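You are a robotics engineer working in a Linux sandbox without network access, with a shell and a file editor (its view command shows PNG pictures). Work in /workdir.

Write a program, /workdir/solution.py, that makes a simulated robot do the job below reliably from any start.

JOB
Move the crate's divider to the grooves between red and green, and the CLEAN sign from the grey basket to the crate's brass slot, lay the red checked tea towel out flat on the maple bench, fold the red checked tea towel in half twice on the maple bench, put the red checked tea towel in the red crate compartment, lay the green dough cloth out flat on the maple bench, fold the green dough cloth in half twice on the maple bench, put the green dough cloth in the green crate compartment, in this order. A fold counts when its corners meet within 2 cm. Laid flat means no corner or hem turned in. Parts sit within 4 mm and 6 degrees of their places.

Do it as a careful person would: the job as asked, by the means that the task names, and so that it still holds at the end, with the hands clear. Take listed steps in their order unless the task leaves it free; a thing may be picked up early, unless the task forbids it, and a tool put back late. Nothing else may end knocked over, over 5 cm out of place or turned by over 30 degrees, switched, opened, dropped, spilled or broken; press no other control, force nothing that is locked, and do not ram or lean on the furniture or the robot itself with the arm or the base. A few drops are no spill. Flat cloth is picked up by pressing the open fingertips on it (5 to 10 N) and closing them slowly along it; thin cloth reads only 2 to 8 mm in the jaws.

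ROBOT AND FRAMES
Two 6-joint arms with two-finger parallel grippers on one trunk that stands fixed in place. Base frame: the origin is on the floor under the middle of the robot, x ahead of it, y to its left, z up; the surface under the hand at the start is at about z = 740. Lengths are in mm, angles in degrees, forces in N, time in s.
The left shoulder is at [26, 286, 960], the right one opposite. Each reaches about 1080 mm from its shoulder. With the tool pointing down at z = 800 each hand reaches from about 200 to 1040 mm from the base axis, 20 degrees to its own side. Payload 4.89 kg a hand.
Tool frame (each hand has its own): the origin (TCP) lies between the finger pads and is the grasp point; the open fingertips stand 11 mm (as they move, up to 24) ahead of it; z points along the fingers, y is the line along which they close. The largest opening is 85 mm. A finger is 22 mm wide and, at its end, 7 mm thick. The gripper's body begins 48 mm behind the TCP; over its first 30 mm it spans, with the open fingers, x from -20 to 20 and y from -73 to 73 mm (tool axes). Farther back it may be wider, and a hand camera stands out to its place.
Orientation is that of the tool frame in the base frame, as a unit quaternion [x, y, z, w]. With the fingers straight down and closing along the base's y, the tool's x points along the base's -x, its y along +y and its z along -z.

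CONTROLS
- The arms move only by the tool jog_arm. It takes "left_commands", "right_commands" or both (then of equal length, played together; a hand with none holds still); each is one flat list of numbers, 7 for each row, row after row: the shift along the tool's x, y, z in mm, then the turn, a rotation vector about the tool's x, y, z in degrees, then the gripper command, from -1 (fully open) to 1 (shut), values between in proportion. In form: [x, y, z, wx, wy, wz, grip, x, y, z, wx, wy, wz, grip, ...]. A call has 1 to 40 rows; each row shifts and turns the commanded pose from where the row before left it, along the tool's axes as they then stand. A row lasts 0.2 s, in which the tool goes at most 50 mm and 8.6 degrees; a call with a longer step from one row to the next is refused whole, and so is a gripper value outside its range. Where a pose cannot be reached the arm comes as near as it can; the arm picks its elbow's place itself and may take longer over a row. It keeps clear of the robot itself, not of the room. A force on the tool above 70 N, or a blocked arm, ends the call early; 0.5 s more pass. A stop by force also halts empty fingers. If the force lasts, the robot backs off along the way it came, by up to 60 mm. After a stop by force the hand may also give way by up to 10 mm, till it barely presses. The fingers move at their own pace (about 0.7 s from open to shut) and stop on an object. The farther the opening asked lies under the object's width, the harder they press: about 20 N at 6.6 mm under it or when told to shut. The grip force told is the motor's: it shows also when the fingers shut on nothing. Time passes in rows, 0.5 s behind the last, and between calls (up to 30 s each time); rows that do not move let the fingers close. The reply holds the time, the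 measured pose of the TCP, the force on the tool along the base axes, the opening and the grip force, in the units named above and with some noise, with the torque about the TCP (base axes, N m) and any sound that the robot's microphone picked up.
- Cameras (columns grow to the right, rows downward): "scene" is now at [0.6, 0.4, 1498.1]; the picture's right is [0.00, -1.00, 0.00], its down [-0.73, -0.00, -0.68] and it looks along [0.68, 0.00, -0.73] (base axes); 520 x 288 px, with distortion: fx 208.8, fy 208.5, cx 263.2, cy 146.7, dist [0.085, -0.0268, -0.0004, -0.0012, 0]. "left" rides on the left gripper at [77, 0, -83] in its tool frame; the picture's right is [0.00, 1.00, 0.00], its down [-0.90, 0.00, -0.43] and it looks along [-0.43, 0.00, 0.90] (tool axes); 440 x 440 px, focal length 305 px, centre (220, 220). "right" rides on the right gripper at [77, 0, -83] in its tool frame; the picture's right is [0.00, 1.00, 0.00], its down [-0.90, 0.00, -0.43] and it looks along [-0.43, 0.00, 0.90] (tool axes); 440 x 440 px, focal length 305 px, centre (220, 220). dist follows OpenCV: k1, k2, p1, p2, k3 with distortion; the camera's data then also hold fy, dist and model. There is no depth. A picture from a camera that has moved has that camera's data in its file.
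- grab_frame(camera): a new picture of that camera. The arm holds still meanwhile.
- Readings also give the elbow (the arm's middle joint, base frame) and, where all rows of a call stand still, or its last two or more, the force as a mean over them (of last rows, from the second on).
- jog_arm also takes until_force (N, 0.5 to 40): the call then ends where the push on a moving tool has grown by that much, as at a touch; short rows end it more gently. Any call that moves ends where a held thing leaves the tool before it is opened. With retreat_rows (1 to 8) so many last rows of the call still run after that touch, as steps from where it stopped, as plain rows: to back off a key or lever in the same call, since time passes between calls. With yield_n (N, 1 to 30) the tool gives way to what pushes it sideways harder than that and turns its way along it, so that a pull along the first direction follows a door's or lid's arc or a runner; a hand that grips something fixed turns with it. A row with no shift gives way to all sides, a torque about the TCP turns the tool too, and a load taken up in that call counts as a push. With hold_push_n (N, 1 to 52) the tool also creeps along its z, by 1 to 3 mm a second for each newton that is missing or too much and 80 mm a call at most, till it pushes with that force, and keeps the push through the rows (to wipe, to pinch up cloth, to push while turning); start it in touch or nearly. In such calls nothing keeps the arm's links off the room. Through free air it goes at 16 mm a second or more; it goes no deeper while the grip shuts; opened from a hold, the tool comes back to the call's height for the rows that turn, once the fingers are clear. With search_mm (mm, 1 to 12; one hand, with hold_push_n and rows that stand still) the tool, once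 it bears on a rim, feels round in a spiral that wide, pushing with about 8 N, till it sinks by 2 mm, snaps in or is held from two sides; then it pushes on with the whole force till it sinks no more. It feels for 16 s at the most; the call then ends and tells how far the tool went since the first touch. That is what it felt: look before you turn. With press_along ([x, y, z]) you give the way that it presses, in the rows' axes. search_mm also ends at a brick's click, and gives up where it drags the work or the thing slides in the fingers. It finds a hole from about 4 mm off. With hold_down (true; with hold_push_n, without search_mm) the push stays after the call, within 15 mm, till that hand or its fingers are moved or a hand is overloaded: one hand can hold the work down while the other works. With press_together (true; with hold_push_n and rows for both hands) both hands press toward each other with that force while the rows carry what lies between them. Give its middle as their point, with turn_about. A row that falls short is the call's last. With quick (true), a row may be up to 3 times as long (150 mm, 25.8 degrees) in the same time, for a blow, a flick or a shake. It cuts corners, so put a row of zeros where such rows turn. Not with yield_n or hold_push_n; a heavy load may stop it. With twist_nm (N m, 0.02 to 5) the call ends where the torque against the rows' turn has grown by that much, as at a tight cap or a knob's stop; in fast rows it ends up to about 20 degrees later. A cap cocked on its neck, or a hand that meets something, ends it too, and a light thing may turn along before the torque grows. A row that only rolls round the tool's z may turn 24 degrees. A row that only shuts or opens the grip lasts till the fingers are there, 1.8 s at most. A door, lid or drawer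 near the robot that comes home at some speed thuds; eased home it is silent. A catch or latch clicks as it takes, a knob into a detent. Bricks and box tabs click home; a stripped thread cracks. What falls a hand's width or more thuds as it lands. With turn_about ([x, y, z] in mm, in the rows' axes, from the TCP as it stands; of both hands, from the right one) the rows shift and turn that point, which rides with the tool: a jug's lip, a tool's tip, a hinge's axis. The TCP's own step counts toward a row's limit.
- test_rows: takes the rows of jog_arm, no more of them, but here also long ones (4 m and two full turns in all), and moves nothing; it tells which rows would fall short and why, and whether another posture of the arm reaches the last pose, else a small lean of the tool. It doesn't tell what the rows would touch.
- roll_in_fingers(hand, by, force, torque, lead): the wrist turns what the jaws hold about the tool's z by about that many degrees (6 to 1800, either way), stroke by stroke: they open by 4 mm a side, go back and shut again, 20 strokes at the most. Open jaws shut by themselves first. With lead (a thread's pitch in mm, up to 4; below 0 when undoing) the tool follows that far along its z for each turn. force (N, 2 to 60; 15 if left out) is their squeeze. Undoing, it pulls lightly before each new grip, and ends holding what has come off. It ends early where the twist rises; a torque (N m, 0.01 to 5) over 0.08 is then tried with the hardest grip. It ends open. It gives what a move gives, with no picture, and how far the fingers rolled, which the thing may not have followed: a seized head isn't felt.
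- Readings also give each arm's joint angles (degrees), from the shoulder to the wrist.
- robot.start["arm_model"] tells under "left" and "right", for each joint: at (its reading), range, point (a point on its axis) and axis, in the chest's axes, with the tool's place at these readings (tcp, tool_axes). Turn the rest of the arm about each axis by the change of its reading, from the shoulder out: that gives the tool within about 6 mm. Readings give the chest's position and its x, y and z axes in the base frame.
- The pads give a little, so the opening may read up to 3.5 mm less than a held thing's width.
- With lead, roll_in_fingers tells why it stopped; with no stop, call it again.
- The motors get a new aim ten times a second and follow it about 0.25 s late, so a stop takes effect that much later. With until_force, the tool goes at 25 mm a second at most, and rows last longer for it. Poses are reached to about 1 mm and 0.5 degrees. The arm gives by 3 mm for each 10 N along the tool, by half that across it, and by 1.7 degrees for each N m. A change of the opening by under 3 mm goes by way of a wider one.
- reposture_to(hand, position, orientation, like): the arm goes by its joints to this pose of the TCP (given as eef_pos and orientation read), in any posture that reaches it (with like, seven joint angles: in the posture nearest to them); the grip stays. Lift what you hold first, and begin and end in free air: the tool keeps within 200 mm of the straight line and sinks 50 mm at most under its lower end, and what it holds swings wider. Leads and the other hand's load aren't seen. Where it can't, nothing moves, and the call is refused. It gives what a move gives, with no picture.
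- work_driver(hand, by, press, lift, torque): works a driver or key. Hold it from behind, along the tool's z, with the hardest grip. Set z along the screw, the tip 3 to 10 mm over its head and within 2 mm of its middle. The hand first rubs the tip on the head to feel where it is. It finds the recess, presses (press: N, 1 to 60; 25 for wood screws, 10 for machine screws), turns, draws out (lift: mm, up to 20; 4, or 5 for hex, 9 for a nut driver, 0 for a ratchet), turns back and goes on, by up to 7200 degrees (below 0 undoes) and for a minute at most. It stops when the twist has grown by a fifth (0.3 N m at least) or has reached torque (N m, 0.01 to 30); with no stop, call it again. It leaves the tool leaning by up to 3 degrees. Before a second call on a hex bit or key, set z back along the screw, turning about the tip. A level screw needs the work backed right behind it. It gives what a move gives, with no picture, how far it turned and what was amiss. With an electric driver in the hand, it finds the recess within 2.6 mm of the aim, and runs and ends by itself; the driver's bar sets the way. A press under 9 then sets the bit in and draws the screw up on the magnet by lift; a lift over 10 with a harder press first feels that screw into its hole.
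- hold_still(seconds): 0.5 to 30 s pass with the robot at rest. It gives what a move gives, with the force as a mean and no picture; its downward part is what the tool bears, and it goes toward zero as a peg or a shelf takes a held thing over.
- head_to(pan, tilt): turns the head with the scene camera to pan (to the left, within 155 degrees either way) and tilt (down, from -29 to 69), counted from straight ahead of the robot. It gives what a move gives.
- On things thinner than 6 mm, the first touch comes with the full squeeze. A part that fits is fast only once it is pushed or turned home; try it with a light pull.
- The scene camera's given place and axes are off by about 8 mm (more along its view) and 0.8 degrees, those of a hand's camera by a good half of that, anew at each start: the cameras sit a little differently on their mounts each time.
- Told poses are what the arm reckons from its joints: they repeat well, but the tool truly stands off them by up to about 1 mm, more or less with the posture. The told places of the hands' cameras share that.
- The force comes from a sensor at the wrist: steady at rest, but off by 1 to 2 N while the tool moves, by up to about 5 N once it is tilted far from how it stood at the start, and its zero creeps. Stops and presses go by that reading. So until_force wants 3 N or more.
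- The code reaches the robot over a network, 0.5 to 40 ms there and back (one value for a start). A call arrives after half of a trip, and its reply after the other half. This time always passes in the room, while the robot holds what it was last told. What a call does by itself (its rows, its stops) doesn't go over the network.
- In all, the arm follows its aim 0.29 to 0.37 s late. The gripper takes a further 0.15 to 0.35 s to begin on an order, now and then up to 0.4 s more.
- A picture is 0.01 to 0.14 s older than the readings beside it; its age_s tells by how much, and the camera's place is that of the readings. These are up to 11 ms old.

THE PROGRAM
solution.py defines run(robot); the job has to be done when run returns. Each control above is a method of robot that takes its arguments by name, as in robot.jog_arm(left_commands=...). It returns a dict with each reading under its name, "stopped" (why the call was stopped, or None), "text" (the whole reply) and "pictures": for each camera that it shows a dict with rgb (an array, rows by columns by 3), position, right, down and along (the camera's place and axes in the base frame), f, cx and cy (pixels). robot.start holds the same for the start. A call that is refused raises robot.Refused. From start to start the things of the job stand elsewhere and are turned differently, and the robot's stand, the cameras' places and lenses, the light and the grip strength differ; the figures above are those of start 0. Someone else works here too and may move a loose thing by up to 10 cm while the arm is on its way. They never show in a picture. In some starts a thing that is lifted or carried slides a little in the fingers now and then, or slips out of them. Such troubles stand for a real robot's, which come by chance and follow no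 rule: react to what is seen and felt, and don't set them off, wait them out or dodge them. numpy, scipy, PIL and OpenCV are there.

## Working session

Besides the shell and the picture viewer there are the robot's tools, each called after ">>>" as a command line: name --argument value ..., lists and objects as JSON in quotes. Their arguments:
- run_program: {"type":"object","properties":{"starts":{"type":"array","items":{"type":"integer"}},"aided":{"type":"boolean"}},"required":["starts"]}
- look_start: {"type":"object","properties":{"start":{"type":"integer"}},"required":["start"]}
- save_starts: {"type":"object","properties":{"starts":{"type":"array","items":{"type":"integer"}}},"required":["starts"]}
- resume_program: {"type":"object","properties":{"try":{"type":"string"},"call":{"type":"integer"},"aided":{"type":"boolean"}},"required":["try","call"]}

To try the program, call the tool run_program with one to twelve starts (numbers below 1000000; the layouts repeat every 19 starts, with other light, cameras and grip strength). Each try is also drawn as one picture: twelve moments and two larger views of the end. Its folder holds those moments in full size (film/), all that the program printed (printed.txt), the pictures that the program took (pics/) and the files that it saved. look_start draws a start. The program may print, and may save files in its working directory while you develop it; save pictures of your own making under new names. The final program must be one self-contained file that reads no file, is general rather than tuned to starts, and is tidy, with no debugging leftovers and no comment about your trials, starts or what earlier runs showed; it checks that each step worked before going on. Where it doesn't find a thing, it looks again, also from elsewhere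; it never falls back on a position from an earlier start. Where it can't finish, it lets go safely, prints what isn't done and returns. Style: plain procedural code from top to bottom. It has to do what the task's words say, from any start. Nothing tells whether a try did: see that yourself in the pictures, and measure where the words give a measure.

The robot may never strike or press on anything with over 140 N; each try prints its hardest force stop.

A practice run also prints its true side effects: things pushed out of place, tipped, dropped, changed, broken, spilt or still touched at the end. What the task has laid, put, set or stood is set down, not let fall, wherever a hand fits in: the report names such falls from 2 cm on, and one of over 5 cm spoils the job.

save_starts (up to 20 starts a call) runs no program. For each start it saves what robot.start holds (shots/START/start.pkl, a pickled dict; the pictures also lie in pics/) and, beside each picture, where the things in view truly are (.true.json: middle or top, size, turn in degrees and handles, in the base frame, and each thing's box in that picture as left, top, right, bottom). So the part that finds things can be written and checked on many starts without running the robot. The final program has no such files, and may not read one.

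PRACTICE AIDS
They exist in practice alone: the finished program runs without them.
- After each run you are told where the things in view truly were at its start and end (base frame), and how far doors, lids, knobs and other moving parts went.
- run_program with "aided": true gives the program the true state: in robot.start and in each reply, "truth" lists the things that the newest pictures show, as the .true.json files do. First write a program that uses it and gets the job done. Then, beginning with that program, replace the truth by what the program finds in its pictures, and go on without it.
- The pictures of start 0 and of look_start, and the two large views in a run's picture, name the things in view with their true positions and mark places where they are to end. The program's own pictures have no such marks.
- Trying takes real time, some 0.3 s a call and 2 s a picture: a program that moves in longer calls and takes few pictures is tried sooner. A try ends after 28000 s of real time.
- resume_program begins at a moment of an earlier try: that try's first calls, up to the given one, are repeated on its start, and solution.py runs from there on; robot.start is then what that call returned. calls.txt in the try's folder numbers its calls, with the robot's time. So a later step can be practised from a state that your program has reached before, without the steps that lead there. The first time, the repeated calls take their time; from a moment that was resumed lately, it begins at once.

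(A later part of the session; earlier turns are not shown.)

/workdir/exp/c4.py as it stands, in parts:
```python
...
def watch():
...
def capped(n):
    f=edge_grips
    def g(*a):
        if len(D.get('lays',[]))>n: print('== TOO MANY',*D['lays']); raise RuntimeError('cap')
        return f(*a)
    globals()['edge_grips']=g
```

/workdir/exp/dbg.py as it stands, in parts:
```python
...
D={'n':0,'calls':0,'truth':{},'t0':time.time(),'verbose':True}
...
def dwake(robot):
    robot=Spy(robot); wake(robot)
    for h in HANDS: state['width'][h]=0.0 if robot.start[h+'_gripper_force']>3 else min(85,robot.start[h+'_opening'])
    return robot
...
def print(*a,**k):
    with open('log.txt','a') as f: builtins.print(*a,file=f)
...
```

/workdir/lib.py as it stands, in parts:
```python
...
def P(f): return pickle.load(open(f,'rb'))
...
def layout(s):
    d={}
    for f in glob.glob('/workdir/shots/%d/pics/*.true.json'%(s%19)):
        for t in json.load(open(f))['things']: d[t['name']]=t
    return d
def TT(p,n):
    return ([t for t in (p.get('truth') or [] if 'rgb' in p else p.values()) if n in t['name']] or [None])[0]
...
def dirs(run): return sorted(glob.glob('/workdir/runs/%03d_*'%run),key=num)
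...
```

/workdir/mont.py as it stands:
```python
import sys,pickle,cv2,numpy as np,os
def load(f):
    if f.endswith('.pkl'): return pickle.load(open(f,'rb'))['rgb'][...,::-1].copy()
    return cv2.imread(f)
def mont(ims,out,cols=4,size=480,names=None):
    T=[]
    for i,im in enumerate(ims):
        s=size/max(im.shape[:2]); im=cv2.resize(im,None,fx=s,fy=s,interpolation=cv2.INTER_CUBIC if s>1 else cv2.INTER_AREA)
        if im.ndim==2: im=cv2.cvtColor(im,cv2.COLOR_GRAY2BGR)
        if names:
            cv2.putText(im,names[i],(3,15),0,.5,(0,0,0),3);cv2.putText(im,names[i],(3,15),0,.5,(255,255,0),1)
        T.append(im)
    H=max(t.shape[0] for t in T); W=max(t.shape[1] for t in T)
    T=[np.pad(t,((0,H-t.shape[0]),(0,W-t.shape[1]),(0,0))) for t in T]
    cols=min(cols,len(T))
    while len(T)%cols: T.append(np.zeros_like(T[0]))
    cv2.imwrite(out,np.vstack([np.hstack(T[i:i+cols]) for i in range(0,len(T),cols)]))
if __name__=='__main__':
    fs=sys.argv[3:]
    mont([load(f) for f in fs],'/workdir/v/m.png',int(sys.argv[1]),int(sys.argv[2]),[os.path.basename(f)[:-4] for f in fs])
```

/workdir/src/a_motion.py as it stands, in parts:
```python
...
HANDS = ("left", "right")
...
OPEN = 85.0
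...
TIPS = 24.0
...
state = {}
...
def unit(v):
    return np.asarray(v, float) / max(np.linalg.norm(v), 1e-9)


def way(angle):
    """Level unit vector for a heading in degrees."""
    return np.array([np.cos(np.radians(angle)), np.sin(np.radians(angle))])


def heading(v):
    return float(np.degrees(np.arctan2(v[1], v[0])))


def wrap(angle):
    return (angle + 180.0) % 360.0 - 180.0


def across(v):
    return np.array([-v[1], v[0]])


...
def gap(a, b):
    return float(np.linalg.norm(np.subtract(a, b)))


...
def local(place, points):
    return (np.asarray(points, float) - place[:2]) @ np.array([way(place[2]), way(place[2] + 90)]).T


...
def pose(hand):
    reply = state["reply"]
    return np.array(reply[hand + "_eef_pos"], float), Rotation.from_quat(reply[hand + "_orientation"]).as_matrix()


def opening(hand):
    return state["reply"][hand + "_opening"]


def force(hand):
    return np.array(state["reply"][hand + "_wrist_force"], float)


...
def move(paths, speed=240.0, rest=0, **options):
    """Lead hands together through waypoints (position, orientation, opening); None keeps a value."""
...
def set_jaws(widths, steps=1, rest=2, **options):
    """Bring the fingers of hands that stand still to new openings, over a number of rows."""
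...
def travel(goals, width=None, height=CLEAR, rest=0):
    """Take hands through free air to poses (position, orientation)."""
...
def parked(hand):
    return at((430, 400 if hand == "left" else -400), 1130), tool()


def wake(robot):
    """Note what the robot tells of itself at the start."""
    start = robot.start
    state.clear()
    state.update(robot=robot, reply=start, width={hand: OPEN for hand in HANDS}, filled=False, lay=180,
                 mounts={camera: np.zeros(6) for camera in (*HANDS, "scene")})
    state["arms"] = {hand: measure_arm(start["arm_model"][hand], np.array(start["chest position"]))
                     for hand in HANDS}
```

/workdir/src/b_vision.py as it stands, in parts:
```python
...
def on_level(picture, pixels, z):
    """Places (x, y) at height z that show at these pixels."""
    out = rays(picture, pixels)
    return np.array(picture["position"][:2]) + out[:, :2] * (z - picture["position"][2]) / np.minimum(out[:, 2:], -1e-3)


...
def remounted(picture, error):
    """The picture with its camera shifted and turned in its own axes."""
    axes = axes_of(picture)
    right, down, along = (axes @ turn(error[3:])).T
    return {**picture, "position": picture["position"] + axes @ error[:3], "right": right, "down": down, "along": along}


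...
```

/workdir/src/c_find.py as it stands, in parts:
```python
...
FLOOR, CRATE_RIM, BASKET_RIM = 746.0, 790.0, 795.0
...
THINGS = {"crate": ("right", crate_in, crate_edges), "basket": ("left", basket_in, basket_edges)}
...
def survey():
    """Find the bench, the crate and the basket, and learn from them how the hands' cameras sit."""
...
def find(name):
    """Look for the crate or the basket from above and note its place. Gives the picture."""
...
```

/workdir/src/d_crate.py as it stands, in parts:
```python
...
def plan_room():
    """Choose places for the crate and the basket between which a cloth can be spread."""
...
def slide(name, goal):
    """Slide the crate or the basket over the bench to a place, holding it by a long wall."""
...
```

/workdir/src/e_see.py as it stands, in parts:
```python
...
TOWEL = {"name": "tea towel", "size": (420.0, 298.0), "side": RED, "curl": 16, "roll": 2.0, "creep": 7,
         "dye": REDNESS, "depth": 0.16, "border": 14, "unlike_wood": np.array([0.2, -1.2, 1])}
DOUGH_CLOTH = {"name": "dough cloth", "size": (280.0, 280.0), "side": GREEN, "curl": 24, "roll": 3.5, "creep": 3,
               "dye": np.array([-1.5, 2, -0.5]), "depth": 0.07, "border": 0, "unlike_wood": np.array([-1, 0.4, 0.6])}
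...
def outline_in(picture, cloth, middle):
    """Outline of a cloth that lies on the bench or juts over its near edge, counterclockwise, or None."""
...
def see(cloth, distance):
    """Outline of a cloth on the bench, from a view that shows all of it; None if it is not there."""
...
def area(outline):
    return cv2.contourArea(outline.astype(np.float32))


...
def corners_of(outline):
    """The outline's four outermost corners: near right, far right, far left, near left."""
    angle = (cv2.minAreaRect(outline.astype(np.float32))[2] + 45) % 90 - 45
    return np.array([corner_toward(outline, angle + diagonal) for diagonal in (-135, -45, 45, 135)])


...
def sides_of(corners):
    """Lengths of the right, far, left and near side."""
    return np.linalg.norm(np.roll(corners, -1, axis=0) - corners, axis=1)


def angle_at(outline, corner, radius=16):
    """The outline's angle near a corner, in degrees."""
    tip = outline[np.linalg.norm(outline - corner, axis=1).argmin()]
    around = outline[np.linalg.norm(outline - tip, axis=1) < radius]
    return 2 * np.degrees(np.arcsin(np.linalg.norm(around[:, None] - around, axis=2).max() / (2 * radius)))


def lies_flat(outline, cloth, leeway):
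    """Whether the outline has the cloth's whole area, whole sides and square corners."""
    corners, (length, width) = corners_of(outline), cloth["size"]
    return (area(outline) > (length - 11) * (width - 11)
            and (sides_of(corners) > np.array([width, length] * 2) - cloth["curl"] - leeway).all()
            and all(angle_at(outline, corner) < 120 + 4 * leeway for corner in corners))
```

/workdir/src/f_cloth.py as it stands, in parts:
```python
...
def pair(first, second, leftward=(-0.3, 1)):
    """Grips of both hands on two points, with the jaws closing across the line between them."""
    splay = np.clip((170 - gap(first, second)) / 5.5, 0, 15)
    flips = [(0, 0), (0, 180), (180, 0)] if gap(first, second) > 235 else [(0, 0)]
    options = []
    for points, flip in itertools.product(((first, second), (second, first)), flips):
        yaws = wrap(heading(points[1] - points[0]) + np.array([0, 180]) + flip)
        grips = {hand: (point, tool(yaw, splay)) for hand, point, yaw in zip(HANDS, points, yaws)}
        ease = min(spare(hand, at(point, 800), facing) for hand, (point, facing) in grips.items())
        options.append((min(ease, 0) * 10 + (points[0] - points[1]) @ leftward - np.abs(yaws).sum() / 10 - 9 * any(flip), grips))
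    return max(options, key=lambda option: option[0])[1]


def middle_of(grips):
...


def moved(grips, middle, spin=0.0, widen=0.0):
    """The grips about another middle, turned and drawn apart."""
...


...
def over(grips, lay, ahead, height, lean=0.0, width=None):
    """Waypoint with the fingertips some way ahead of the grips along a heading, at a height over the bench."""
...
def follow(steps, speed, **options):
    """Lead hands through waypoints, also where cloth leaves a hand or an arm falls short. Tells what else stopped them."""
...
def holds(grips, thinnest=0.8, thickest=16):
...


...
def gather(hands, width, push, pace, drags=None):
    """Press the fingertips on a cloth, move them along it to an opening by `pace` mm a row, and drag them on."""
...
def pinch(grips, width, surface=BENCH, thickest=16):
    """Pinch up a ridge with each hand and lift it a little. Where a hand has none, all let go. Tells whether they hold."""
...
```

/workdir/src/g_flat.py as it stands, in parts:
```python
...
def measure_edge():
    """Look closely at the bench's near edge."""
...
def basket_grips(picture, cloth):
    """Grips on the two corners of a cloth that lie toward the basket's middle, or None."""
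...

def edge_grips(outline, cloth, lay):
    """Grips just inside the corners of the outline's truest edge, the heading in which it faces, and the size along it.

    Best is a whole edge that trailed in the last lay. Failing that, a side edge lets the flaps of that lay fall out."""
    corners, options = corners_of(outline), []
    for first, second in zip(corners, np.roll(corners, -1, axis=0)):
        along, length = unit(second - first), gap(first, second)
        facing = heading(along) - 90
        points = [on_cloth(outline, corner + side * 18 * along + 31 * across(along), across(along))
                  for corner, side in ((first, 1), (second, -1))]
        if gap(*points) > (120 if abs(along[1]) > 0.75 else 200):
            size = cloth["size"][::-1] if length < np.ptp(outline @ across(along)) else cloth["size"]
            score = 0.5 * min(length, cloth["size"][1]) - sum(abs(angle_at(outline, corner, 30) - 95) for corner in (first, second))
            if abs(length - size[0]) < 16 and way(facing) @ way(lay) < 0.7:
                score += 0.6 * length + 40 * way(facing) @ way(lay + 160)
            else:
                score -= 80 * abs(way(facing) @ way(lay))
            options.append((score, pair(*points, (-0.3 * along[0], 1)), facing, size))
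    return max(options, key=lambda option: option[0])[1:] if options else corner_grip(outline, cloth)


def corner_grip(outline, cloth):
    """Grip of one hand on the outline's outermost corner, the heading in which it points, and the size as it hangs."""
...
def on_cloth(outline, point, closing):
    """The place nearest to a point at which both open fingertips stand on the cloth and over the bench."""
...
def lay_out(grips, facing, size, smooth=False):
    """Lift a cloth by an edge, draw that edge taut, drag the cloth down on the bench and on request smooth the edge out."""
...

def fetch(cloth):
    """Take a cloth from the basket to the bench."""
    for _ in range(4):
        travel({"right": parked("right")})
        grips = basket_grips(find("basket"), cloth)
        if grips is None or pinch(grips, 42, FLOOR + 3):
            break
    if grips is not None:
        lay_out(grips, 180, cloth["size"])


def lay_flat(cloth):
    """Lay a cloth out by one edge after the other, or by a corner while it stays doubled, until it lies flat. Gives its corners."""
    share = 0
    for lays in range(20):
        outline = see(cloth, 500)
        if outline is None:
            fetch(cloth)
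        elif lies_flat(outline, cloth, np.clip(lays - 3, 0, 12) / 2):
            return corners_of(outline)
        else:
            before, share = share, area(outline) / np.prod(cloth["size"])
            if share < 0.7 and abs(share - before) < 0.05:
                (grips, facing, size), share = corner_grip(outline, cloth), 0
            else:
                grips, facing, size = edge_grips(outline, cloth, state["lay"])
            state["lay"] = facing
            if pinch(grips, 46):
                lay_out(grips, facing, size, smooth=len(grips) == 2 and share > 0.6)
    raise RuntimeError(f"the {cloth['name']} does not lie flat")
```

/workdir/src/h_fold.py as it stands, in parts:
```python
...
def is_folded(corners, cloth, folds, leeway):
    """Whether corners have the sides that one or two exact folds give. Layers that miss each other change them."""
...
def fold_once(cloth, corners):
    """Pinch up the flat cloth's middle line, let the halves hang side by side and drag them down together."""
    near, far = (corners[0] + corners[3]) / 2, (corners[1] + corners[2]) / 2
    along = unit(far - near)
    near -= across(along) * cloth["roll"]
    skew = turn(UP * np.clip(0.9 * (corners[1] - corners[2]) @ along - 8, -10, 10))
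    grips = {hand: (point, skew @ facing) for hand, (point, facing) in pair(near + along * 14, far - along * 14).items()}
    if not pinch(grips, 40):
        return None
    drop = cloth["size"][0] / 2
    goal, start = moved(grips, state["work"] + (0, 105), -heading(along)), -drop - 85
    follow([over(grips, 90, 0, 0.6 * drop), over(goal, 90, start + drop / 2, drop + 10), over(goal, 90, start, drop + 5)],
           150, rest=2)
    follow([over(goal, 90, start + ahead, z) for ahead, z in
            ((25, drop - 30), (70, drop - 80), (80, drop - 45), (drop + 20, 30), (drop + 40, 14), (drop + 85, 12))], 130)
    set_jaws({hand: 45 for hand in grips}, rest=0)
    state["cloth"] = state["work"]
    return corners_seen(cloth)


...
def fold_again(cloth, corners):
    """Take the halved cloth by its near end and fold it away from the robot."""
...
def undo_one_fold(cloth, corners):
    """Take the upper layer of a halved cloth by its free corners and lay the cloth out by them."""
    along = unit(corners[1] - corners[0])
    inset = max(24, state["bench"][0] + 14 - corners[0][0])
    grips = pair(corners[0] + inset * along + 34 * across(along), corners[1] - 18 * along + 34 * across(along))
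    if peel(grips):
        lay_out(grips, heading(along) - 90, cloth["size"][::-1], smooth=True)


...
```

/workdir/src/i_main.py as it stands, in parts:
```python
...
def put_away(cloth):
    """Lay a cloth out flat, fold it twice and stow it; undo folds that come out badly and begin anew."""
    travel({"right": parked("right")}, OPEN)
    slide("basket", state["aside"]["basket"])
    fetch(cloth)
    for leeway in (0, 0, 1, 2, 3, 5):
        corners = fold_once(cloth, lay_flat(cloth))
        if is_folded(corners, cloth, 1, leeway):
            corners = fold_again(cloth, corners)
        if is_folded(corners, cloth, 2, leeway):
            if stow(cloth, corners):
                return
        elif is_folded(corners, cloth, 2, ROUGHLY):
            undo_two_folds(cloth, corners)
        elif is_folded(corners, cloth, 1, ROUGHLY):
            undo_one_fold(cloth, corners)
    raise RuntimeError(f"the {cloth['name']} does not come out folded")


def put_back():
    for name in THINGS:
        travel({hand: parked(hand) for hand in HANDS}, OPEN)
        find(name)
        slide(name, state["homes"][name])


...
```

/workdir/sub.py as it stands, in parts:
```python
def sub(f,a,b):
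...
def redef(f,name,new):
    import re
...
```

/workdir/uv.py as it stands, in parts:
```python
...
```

View /workdir/v/m.png

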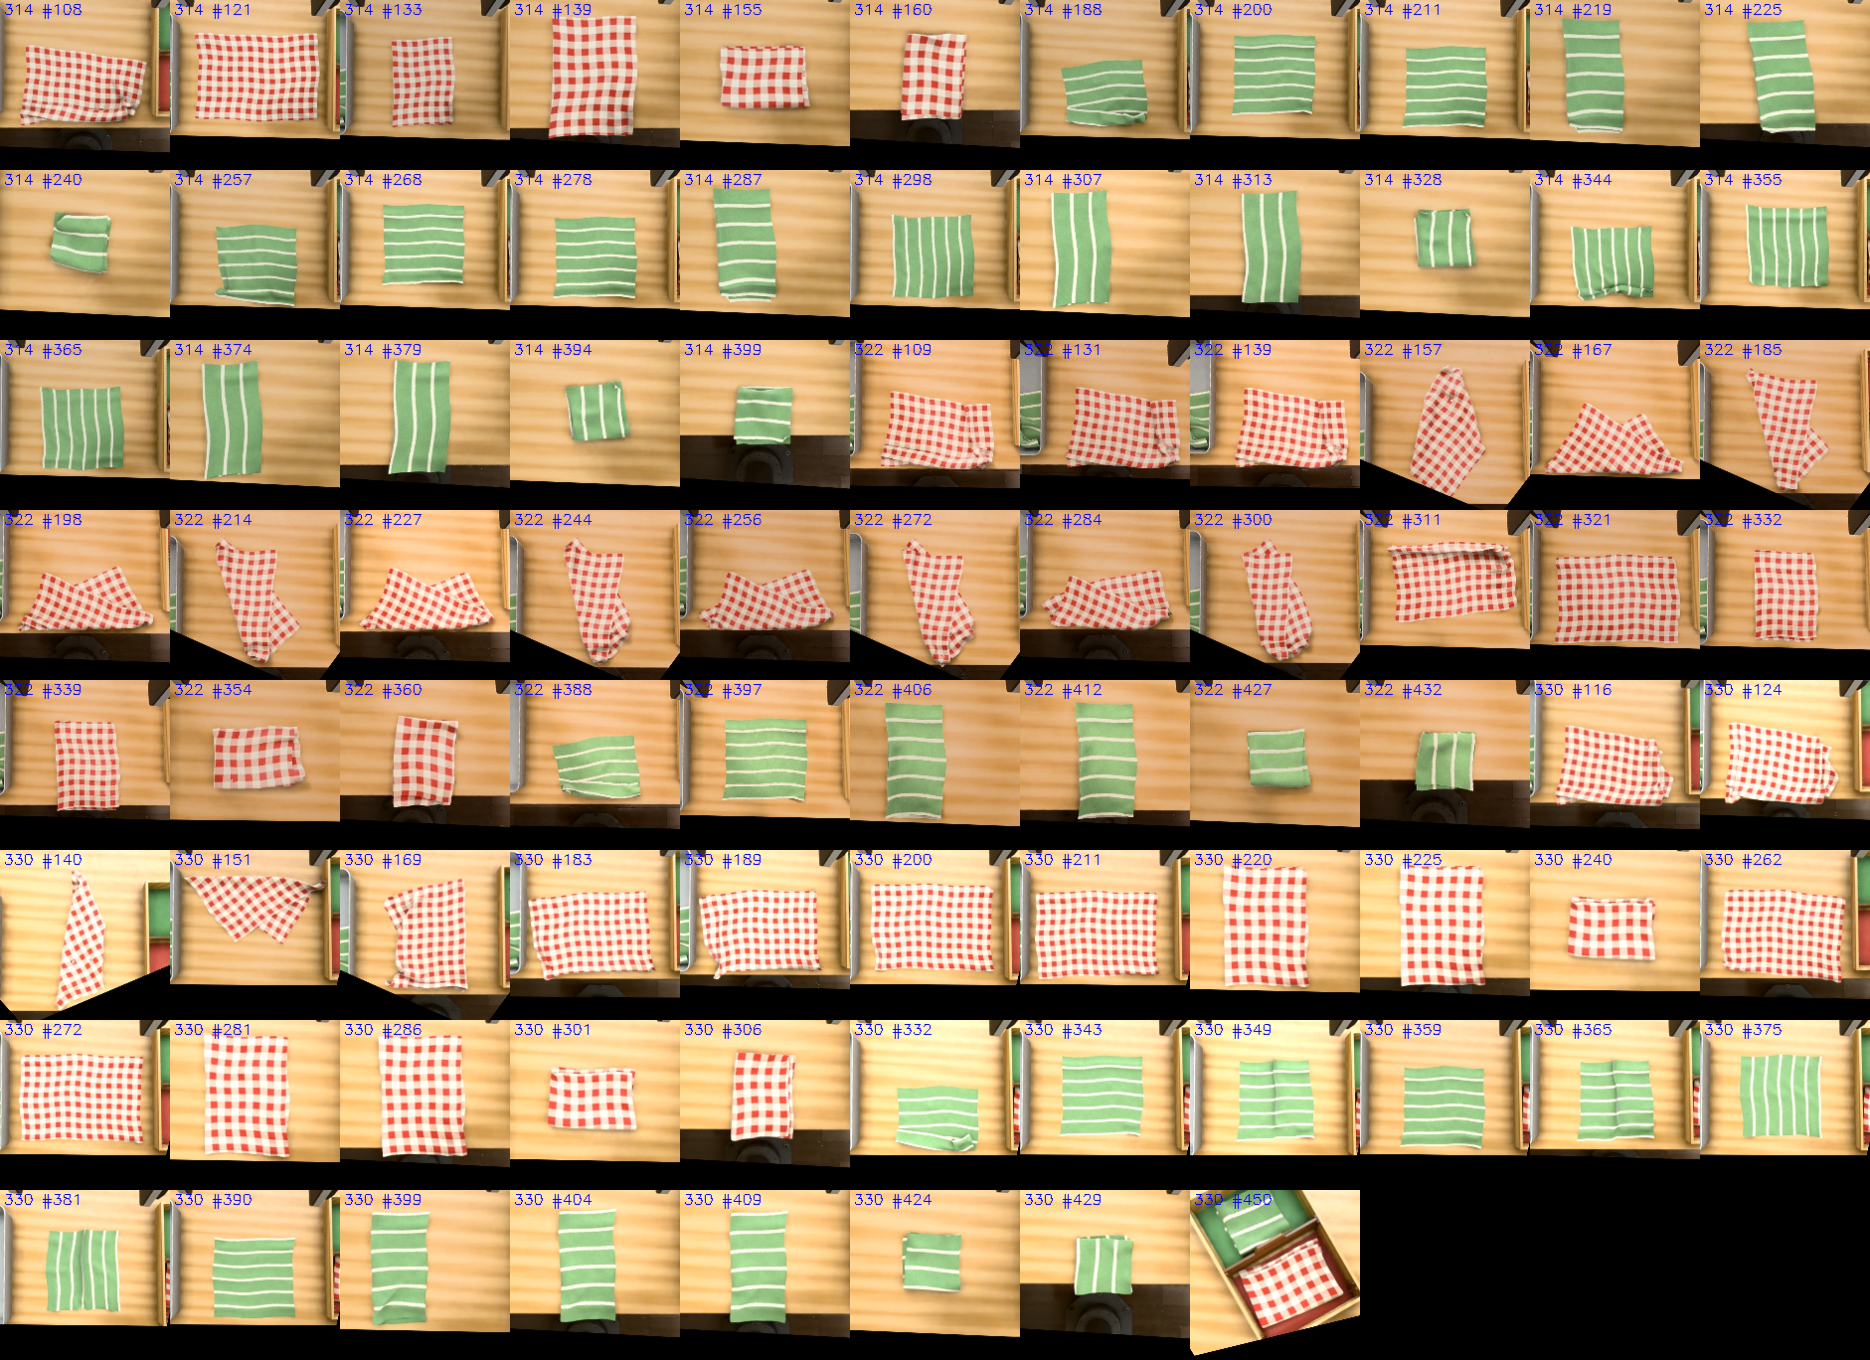

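```bash
cd /workdir; cat > bg.py <<'EOF'
exec(open('/workdir/lib.py').read())
from multiprocessing import Pool
def one(d):
    b=None
    for f in sorted(glob.glob(d+'/p*.pkl'))[9:]:
        p=P(f)
        if p['cam']=='left' and 'fetch' in p['who']+['fetch' if 'find' in p['who'] else '']: b=p
        if 'see' in p['who']: break
    else: return None
    state.update(p['state']); g=basket_grips(remounted(b,state['mounts']['left']),TOWEL)
    if not g or len(g)<2: return None
    c=np.array(TT(p,'tea')['own_corners']); c0=np.array(TT(b,'tea')['own_corners']); L=lambda q:'(%d,%d)'%tuple(local(state['basket'],q[:2]))
    return (int(gap(c[0],c[3])),'%s R%s lean %d c2%s c3%s L%s c1%s yaw %d x %d'%(d[-12:],L(g['right'][0]),np.degrees(np.arccos(-g['right'][1][2,2]*.99999)),L(c0[2]),L(c0[3]),L(g['left'][0]),L(c0[1]),state['basket'][2],state['basket'][0]))
for r in sorted(x for x in Pool(2).map(one,[d for r in sys.argv[1:] for d in dirs(int(r))]) if x): print(*r)
EOF
python3 bg.py 51 54 57 59
```

```text
216 /054_start93 R(-48,89) lean 0 c2(-17,108) c3(-161,108) L(-27,-88) c1(-4,-109) yaw 179 x 625
302 057_start115 R(-44,89) lean 3 c2(-10,107) c3(-168,108) L(-25,-89) c1(15,-111) yaw 179 x 605
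308 057_start109 R(-43,89) lean 0 c2(-10,108) c3(-168,108) L(-24,-89) c1(15,-110) yaw 179 x 616
332 059_start123 R(-48,89) lean 18 c2(-10,108) c3(-167,107) L(-24,-89) c1(15,-110) yaw 179 x 671
334 /054_start92 R(-51,89) lean 0 c2(-13,108) c3(-175,108) L(-35,-88) c1(1,-109) yaw 179 x 560
339 057_start112 R(-43,89) lean 0 c2(-10,107) c3(-169,107) L(-25,-89) c1(15,-111) yaw 179 x 624
341 /051_start49 R(-43,89) lean 0 c2(-11,108) c3(-170,107) L(-25,-89) c1(15,-111) yaw 180 x 629
352 /054_start85 R(-43,89) lean 18 c2(-10,107) c3(-170,108) L(-24,-89) c1(14,-111) yaw 179 x 678
353 057_start111 R(-43,89) lean 0 c2(-10,107) c3(-169,106) L(-26,-89) c1(16,-111) yaw 179 x 559
355 057_start113 R(-45,89) lean 0 c2(-11,108) c3(-169,107) L(-24,-89) c1(14,-111) yaw 179 x 673
364 057_start105 R(-48,89) lean 0 c2(-11,109) c3(-169,109) L(-21,-88) c1(14,-109) yaw 179 x 619
383 /051_start63 R(-45,89) lean 33 c2(-11,107) c3(-169,107) L(-26,-89) c1(15,-111) yaw 179 x 559
389 /051_start48 R(-43,89) lean 0 c2(-11,107) c3(-168,107) L(-23,-88) c1(15,-110) yaw 179 x 631
389 057_start103 R(-48,89) lean 0 c2(-11,108) c3(-169,107) L(-25,-89) c1(15,-109) yaw 179 x 564
390 /054_start87 R(-45,89) lean 0 c2(-11,108) c3(-169,108) L(-25,-88) c1(15,-109) yaw 179 x 647
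392 054_start102 R(-43,89) lean 3 c2(-11,107) c3(-169,107) L(-26,-89) c1(14,-110) yaw 179 x 662
406 /051_start51 R(-43,89) lean 0 c2(-11,108) c3(-169,107) L(-24,-89) c1(14,-111) yaw 180 x 628
408 /051_start55 R(-43,89) lean 0 c2(-12,109) c3(-170,107) L(-25,-89) c1(14,-110) yaw 179 x 629
409 057_start106 R(-44,89) lean 0 c2(-11,108) c3(-169,107) L(-24,-89) c1(16,-111) yaw 179 x 606
411 057_start108 R(-44,89) lean 0 c2(-11,108) c3(-169,107) L(-24,-88) c1(14,-110) yaw 179 x 632
414 /054_start90 R(-44,89) lean 0 c2(-12,107) c3(-170,107) L(-22,-88) c1(14,-111) yaw 179 x 605
415 /054_start86 R(-59,89) lean 0 c2(-5,108) c3(-172,108) L(-28,-89) c1(8,-109) yaw 179 x 618
415 059_start114 R(-44,89) lean 0 c2(-11,108) c3(-169,107) L(-24,-88) c1(15,-110) yaw 179 x 612
415 059_start119 R(-49,89) lean 0 c2(-12,109) c3(-170,108) L(-24,-89) c1(13,-109) yaw 179 x 564
416 /051_start42 R(-44,89) lean 6 c2(-11,108) c3(-169,109) L(-24,-89) c1(15,-110) yaw 180 x 617
416 054_start100 R(-45,89) lean 0 c2(-10,108) c3(-167,108) L(-24,-88) c1(15,-110) yaw 179 x 575
416 059_start117 R(-43,89) lean 0 c2(-11,107) c3(-169,107) L(-24,-88) c1(15,-111) yaw 179 x 563
417 /051_start41 R(-48,89) lean 0 c2(-11,108) c3(-170,108) L(-24,-88) c1(15,-110) yaw 180 x 574
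417 /054_start88 R(-45,89) lean 0 c2(-12,109) c3(-170,108) L(-24,-89) c1(14,-109) yaw 180 x 557
417 057_start107 R(-43,89) lean 0 c2(-11,108) c3(-169,107) L(-24,-89) c1(16,-110) yaw 179 x 560
417 059_start118 R(-44,89) lean 0 c2(-10,109) c3(-168,108) L(-24,-89) c1(15,-110) yaw 179 x 597
417 059_start127 R(-44,89) lean 0 c2(-10,107) c3(-169,106) L(-24,-89) c1(15,-111) yaw 180 x 630
418 054_start101 R(-52,89) lean 0 c2(-63,103) c3(-173,108) L(-33,-89) c1(3,-109) yaw 179 x 561
418 057_start104 R(-48,89) lean 12 c2(-11,109) c3(-170,108) L(-25,-88) c1(15,-109) yaw 179 x 649
418 059_start125 R(-48,89) lean 0 c2(-11,108) c3(-169,108) L(-24,-89) c1(15,-110) yaw 179 x 598
419 /051_start52 R(-47,89) lean 0 c2(-11,109) c3(-169,108) L(-23,-88) c1(14,-109) yaw 179 x 613
419 /054_start89 R(-50,89) lean 0 c2(-10,107) c3(-169,106) L(-26,-88) c1(15,-111) yaw 179 x 620
419 059_start121 R(-48,89) lean 6 c2(-11,107) c3(-169,108) L(-24,-89) c1(14,-111) yaw 180 x 670
420 /054_start94 R(-52,89) lean 0 c2(-20,108) c3(-169,109) L(-30,-89) c1(7,-108) yaw 179 x 659
420 059_start120 R(-43,89) lean 0 c2(-11,107) c3(-169,107) L(-24,-89) c1(14,-111) yaw 180 x 558
420 059_start131 R(-44,89) lean 0 c2(-11,108) c3(-169,106) L(-24,-89) c1(13,-110) yaw 176 x 624
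421 057_start110 R(-43,89) lean 0 c2(-11,108) c3(-169,107) L(-25,-88) c1(15,-110) yaw 179 x 689
421 059_start129 R(-50,89) lean 6 c2(-11,107) c3(-169,107) L(-24,-89) c1(15,-111) yaw 179 x 713
```

```bash
cd /workdir; cat > rp.py <<'EOF'
# rp.py RUN cols size start,from,to ... : raw pictures of an unaided run
import sys,glob,cv2,numpy as np
from mont import mont
run,cols,size=map(int,sys.argv[1:4]); ims=[]
for spec in sys.argv[4:]:
    s,a,b=map(int,spec.split(','))
    for f in sorted(glob.glob('runs/%03d_start%d/pics/*.png'%(run,s))):
        n=f.split('/')[-1]
        if a<=int(n[:3])<=b: im=(255*(cv2.imread(f)/255.)**.8).astype(np.uint8); cv2.putText(im,'%d %s'%(s,n[:5]),(3,20),0,.7,(255,0,0),2); ims.append(im)
mont(ims,'/workdir/v/m.png',cols,size)
EOF
python3 rp.py 61 5 350 314,200,200 314,219,240 314,374,394
```

```text
(no output)
```

View /workdir/v/m.png

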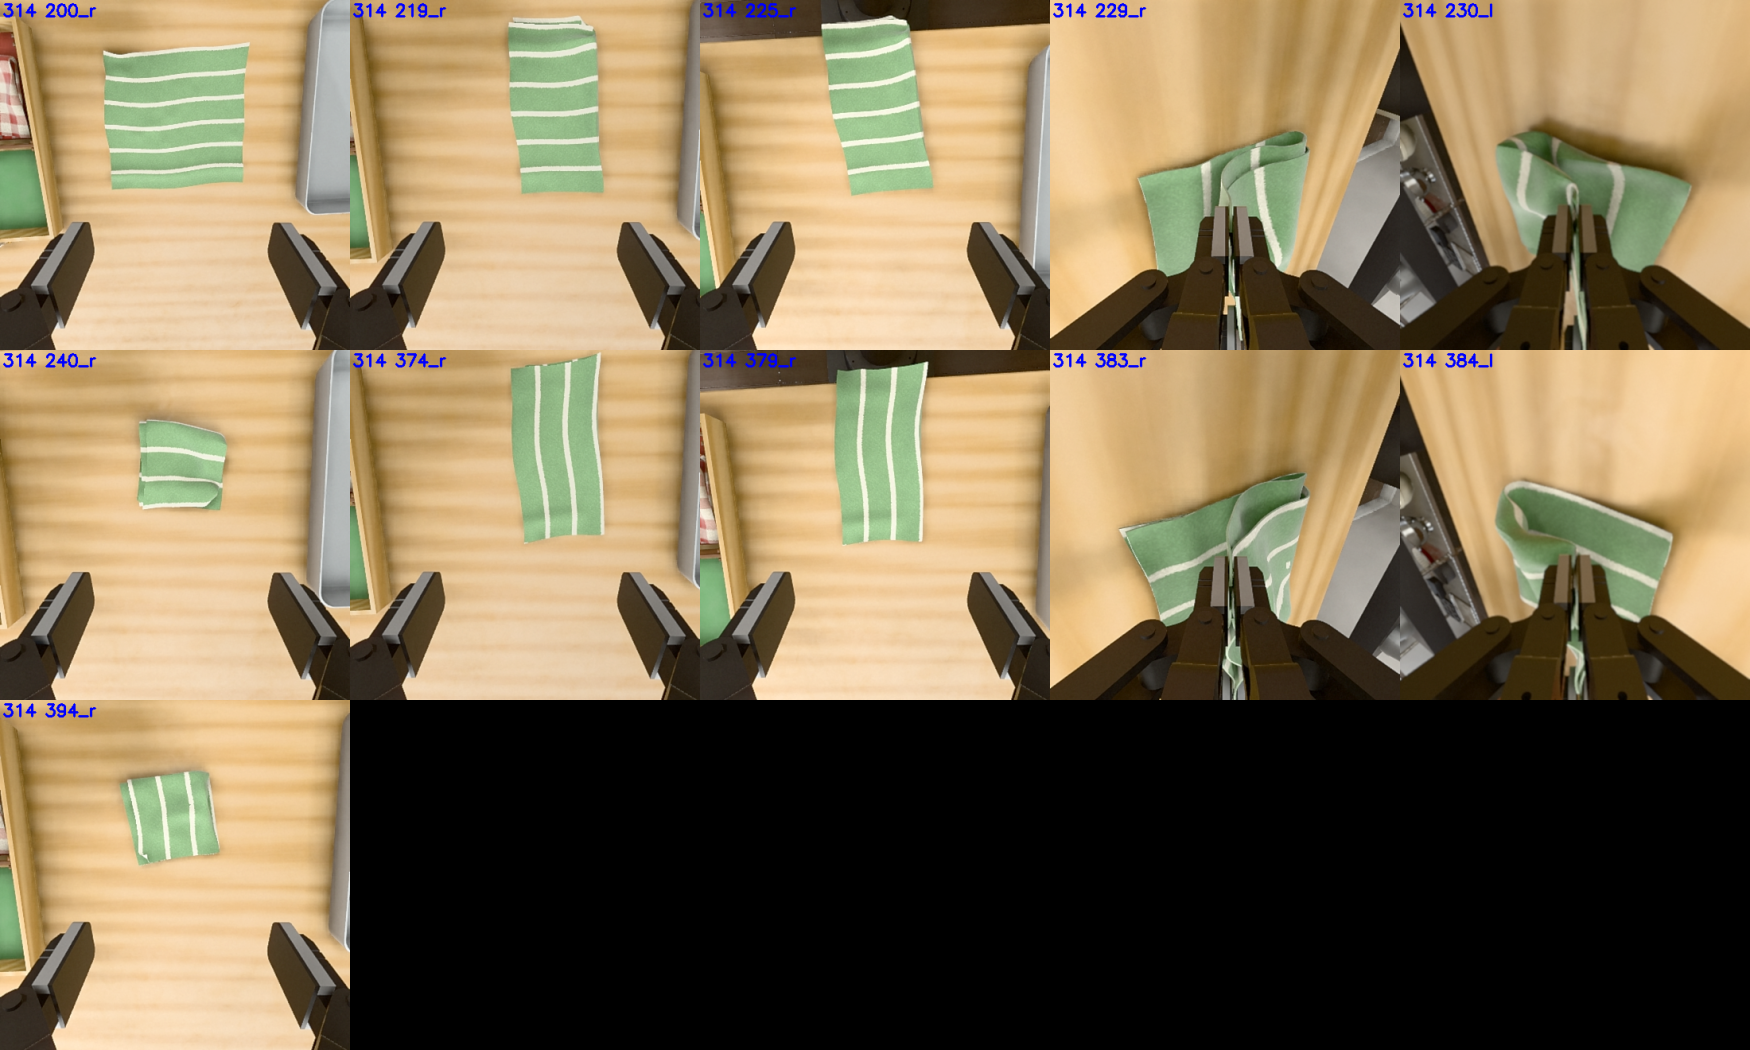

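```bash
cd /workdir; cat >> lib.py <<'EOF'
def U(run,s,n):
    f=glob.glob('/workdir/runs/%03d_start%d/pics/%03d_*.png'%(run,s,n))[0]; p=json.load(open(f[:-3]+'json')); p['rgb']=cv2.imread(f)[...,::-1].copy(); p['position']=np.array(p['position'])
    t=TT(layout(s),'bench'); m=t.get('centre') or t['top']; sz=sorted(t['size'][:2])
    state.update(bench=np.array([m[0]-sz[0]/2,m[1]-sz[1]/2]),crate=np.array([600,-900,0.]),basket=np.array([600,900,0.]),cloth=on_level(p,[(220,165)],740)[0]-(55,0)); return p
EOF
python3 - <<'EOF'
exec(open('/workdir/lib.py').read())
for s,n in ((314,200),(314,211),(314,219),(314,268),(314,287),(314,328),(314,394),(330,343),(330,200),(330,240)):
    p=U(61,s,n); cl=TOWEL if s==330 and n<300 else DOUGH_CLOTH; o=outline_in(p,cl,state['cloth']); q=corners_of(o); print(s,n,sides_of(q).round(),[int(angle_at(o,c)) for c in q],round(area(o)/np.prod(cl['size']),3))
EOF
sed -n 84,104p runs/061_start329/calls.txt | tr '\n' ';'; ls runs/061_start329/film runs/061_start329/pics | tr '\n' ' ' | sed 's/[0-9]*_[a-z]*\.json //g' | cut -c1-700; python3 rp.py 61 5 350 329,85,110
```

```text
314 200 [264. 278. 272. 275.] [89, 88, 93, 83] 0.924
314 211 [275. 273. 272. 279.] [93, 94, 93, 73] 0.935
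314 219 [279. 142. 274. 136.] [115, 88, 93, 127] 0.486
314 268 [264. 276. 273. 276.] [83, 93, 88, 88] 0.924
314 287 [269. 141. 274. 138.] [128, 94, 88, 127] 0.49
314 328 [140. 131. 141. 146.] [107, 83, 105, 99] 0.246
314 394 [139. 140. 135. 145.] [107, 95, 95, 112] 0.243
330 343 [272. 275. 273. 276.] [73, 93, 93, 83] 0.932
330 200 [296. 416. 294. 411.] [88, 135, 99, 89] 0.95
330 240 [153. 208. 150. 218.] [93, 112, 88, 105] 0.249
84 161.5 s jog_arm;85 161.5 s grab_frame;86 163.4 s jog_arm;87 163.4 s grab_frame;88 168.4 s jog_arm;89 174.4 s jog_arm;90 176.5 s jog_arm;91 177.8 s jog_arm;92 179.0 s jog_arm;93 179.0 s grab_frame;94 180.1 s jog_arm;95 180.1 s grab_frame;96 181.2 s jog_arm;97 181.2 s grab_frame;98 182.2 s jog_arm;99 182.2 s grab_frame;100 184.1 s jog_arm;101 189.9 s jog_arm;102 190.8 s jog_arm;103 193.4 s jog_arm;104 197.2 s jog_arm;runs/061_start329/film: 00_0s.png 01_18s.png 02_50s.png 03_72s.png 04_99s.png 05_126s.png 06_178s.png 07_261s.png 08_386s.png 09_487s.png 10_646s.png 11_833s.png  runs/061_start329/pics: 000_left.png 000_right.png 000_scene.png 002_scene.png 004_right.png 005_left.png 008_right.png 009_left.png 011_right.png 012_left.png 015_right.png 016_left.png 025_right.png 028_right.png 036_right.png 057_left.png 059_right.png 070_right.png 081_right.png 091_left.png 095_left.png 108_right.png 110_right.png 118_right.png 120_right.png 122_right.png 124_right.png 131_right.png 133_right.png 140_right.png 146_right.png 152_right.png 158_right.png 170_right.png 172_right.png 177_right.png 189_right.png 191
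```

View /workdir/v/m.png

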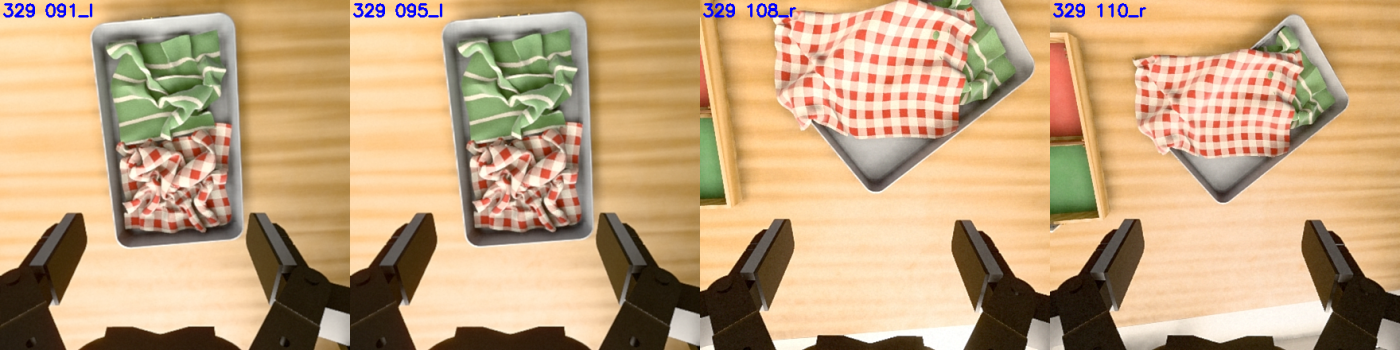

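```bash
cd /workdir && cat > /tmp/ed.py <<'EOF'
from sub import *
redef('src/g_flat.py','edge_grips','''def edge_grips(outline, cloth):
    """Grips on the outline's truest edge, the heading in which it faces, and the size along it.

    Best is a whole edge that trailed in the last lay. A rumpled corner is left free, since a pinch would kink it."""
    corners, options = corners_of(outline), []
    for ends in zip(corners, np.roll(corners, -1, axis=0)):
        along, length = unit(ends[1] - ends[0]), gap(*ends)
        rumpled = [any(gap(end, point) < 130 for point in state["rumpled"]) for end in ends]
        points = [on_cloth(outline, end + side * (78 if free else 18) * along + 31 * across(along), across(along))
                  for end, side, free in zip(ends, (1, -1), rumpled)]
        blunt = [abs(angle_at(outline, end, 30) - 93) + 60 * free for end, free in zip(ends, rumpled)]
        size = cloth["size"][::-1] if length < np.ptp(outline @ across(along)) else cloth["size"]
        if abs(length - size[0]) < cloth["curl"] and not any(rumpled):
            score = length + 40 * across(along) @ way(state["lay"]) - sum(blunt)
        else:
            score = 0.4 * min(length, cloth["size"][1]) + 70 * any(rumpled) - 2 * min(blunt)
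        score -= 2 * np.linalg.norm(outline - np.mean(ends, axis=0), axis=1).min()
        if gap(*points) > 120 + 20 * abs(along[0]):
            options.append((score, pair(*points, (-0.3 * along[0], 1)), heading(along) - 90, size))
    return max(options, key=lambda option: option[0])[1:] if options else corner_grip(outline, cloth)
''')
redef('src/g_flat.py','lay_out','''def lay_out(grips, facing, size, cornered=()):
    """Lift a cloth by an edge, draw that taut and drag the cloth down on the bench. Hands at its corners smooth them out."""
    length, drop = np.array(size) - 30
    line = grips["left"][0] - grips["right"][0] if len(grips) == 2 else way((facing + 90) % 180)
    spin, slack = wrap(90 - heading(line)), max(length - np.linalg.norm(line), 0)
    sag, smooth = min(0.5 * slack, max(380 - drop, 0)), len(grips) == 2 and len(cornered) > 0
    lay = state["lay"] = 180 * (abs(wrap(facing + spin)) > 90)
    middle = state["cloth"] = np.maximum(state["work"], (state["bench"][0] + drop / 2 + (48 if smooth else 85), -np.inf))
    goal = moved(grips, middle, spin)
    follow([over(grips, lay, 0, 0.45 * drop + 50 + 1.5 * sag),
            over(moved(grips, 0.6 * middle_of(grips) + 0.4 * middle, spin / 2), lay, 0, drop + 60 + sag),
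            over(goal, lay, -100, drop + 50 + sag)], 180, rest=3)
    if len(grips) == 2 and slack > 20 and holds(grips):
        step = over(moved(goal, middle, 0, slack), lay, -100, drop + 50 + sag)
        move({hand: [step[hand]] for hand in grips}, speed=15, until_force=3.5)
        span = gap(*(pose(hand)[0] + pose(hand)[1][:, 2] * TIPS for hand in HANDS))
        goal = moved(goal, middle, 0, span - np.linalg.norm(line) - 10)
    start, end, hem = -drop / 2 - 75, drop / 2 - 75 * smooth, 28 if smooth else 42
    follow([over(goal, lay, *step) for step in ((start, drop + 30), (start + 10, drop - 14), (end - 25, hem + 22, -9),
                                                (end + hem / 3.5, hem, -9))], 150, rest=2)
    follow([over(goal, lay, end, 7, -9)], 90)
    state["rumpled"] = [point + way(lay) * end for hand, (point, _) in goal.items() if hand not in cornered or not smooth]
    if smooth and holds(grips):
        gather(goal, 60, 5, 9, {hand: way(lay) * 80 + unit(point - middle) * 12 for hand, (point, _) in goal.items()})
    else:
        set_jaws({hand: 50 for hand in grips}, rest=0)
''')
redef('src/g_flat.py','fetch','''def fetch(cloth):
    """Take a cloth from the basket to the bench, until the basket stands aside without it."""
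    for _ in range(6):
        grips = basket_grips(arrange("basket", state["aside"]), cloth)
        if grips is None:
            return
        if pinch(grips, 42, FLOOR + 3):
            lay_out(grips, 180, cloth["size"])
    raise RuntimeError(f"the {cloth['name']} does not come out of the basket")
''')
redef('src/g_flat.py','lay_flat','''def lay_flat(cloth):
    """Lay a cloth out by one edge after the other, or by a corner while it stays doubled, until it lies flat. Gives its corners."""
    doubled = 0
    for lays in range(20):
        outline = see(cloth, 500)
        if outline is None:
            fetch(cloth)
            continue
        corners = corners_of(outline)
        if lies_flat(outline, cloth, np.clip(lays - 3, 0, 12) / 2):
            return corners
        doubled = doubled + 1 if area(outline) < 0.65 * np.prod(cloth["size"]) else 0
        grips, facing, size = (corner_grip if doubled % 4 == 3 else edge_grips)(outline, cloth)
        if pinch(grips, 46) or pinch(grips, 52):
            lay_out(grips, facing, size, [hand for hand in grips if min(gap(grips[hand][0], each) for each in corners) < 60])
        else:
            state["lay"] = facing
            for name in THINGS:
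                arrange(name, state["aside"])
    raise RuntimeError(f"the {cloth['name']} does not lie flat")
''')
sub('src/f_cloth.py','splay = np.clip((170 - gap(first, second)) / 5.5, 0, 15)','splay = np.clip((170 + 55 * unit(second - first)[0] ** 2 - gap(first, second)) / 5.5, 0, 15)')
sub('src/e_see.py','(length - 11) * (width - 11)','(length - 13.5) * (width - 13.5)')
sub('src/h_fold.py','if not pinch(grips, 40):','if not (pinch(grips, 40) or pinch(grips, 44)):')
sub('src/a_motion.py','filled=False, lay=180,','filled=False, lay=180, rumpled=[],')
sub('src/i_main.py','''    travel({"right": parked("right")}, OPEN)
    slide("basket", state["aside"]["basket"])
''','')
sub('src/i_main.py','''        travel({hand: parked(hand) for hand in HANDS}, OPEN)
        find(name)
        slide(name, state["homes"][name])''','''        arrange(name, state["homes"])''')
open('src/d_crate.py','a').write('''

def arrange(name, places):
    """Look for the crate or the basket and slide it to its place if it is not there. Gives a picture of it there."""
    travel({hand: parked(hand) for hand in HANDS}, OPEN)
    picture, before = find(name), state[name]
    slide(name, places[name])
    return picture if state[name] is before else find(name)
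''')
EOF
PYTHONPATH=/workdir python3 /tmp/ed.py; grep -n "smooth=" src/*.py; sed -i 's/cloth\["size"\]\[::-1\], smooth=True)/cloth["size"][::-1], HANDS)/' src/h_fold.py
cat > exp/e35.py <<'EOF'
@guarded
def run(robot):
    robot=dwake(robot); D['verbose']=False; watch()
    ho=holds
    def h(g,**k):
        r=ho(g,**k)
        if not r: print('== nohold',sys._getframe(1).f_code.co_name,sys._getframe(3).f_code.co_name,[opening(x) for x in g],int(pose(list(g)[0])[0][2]-764))
        return r
    globals()['holds']=h
    eg=edge_grips; force=[1]
    def e(o,c):
        if force and c is TOWEL:
            force.pop(); print('== far',int(sides_of(corners_of(o))[1])); c={**c,'curl':0}
        r=eg(o,c); D['op']='<%d:%d'%(wrap(r[1]),gap(*[p for p,_ in r[0].values()]) if len(r[0])==2 else 0); return r
    globals()['edge_grips']=e
    capped(5)
    survey(); plan_room(); slide('crate',state['aside']['crate']); measure_edge()
    fetch(TOWEL); c=lay_flat(TOWEL); c=fold_once(TOWEL,c)
    if is_folded(c,TOWEL,1,0): fold_again(TOWEL,c)
EOF
./mk.sh e35
```

```text
src/h_fold.py:155:        lay_out(grips, heading(along) - 90, cloth["size"][::-1], smooth=True)
```

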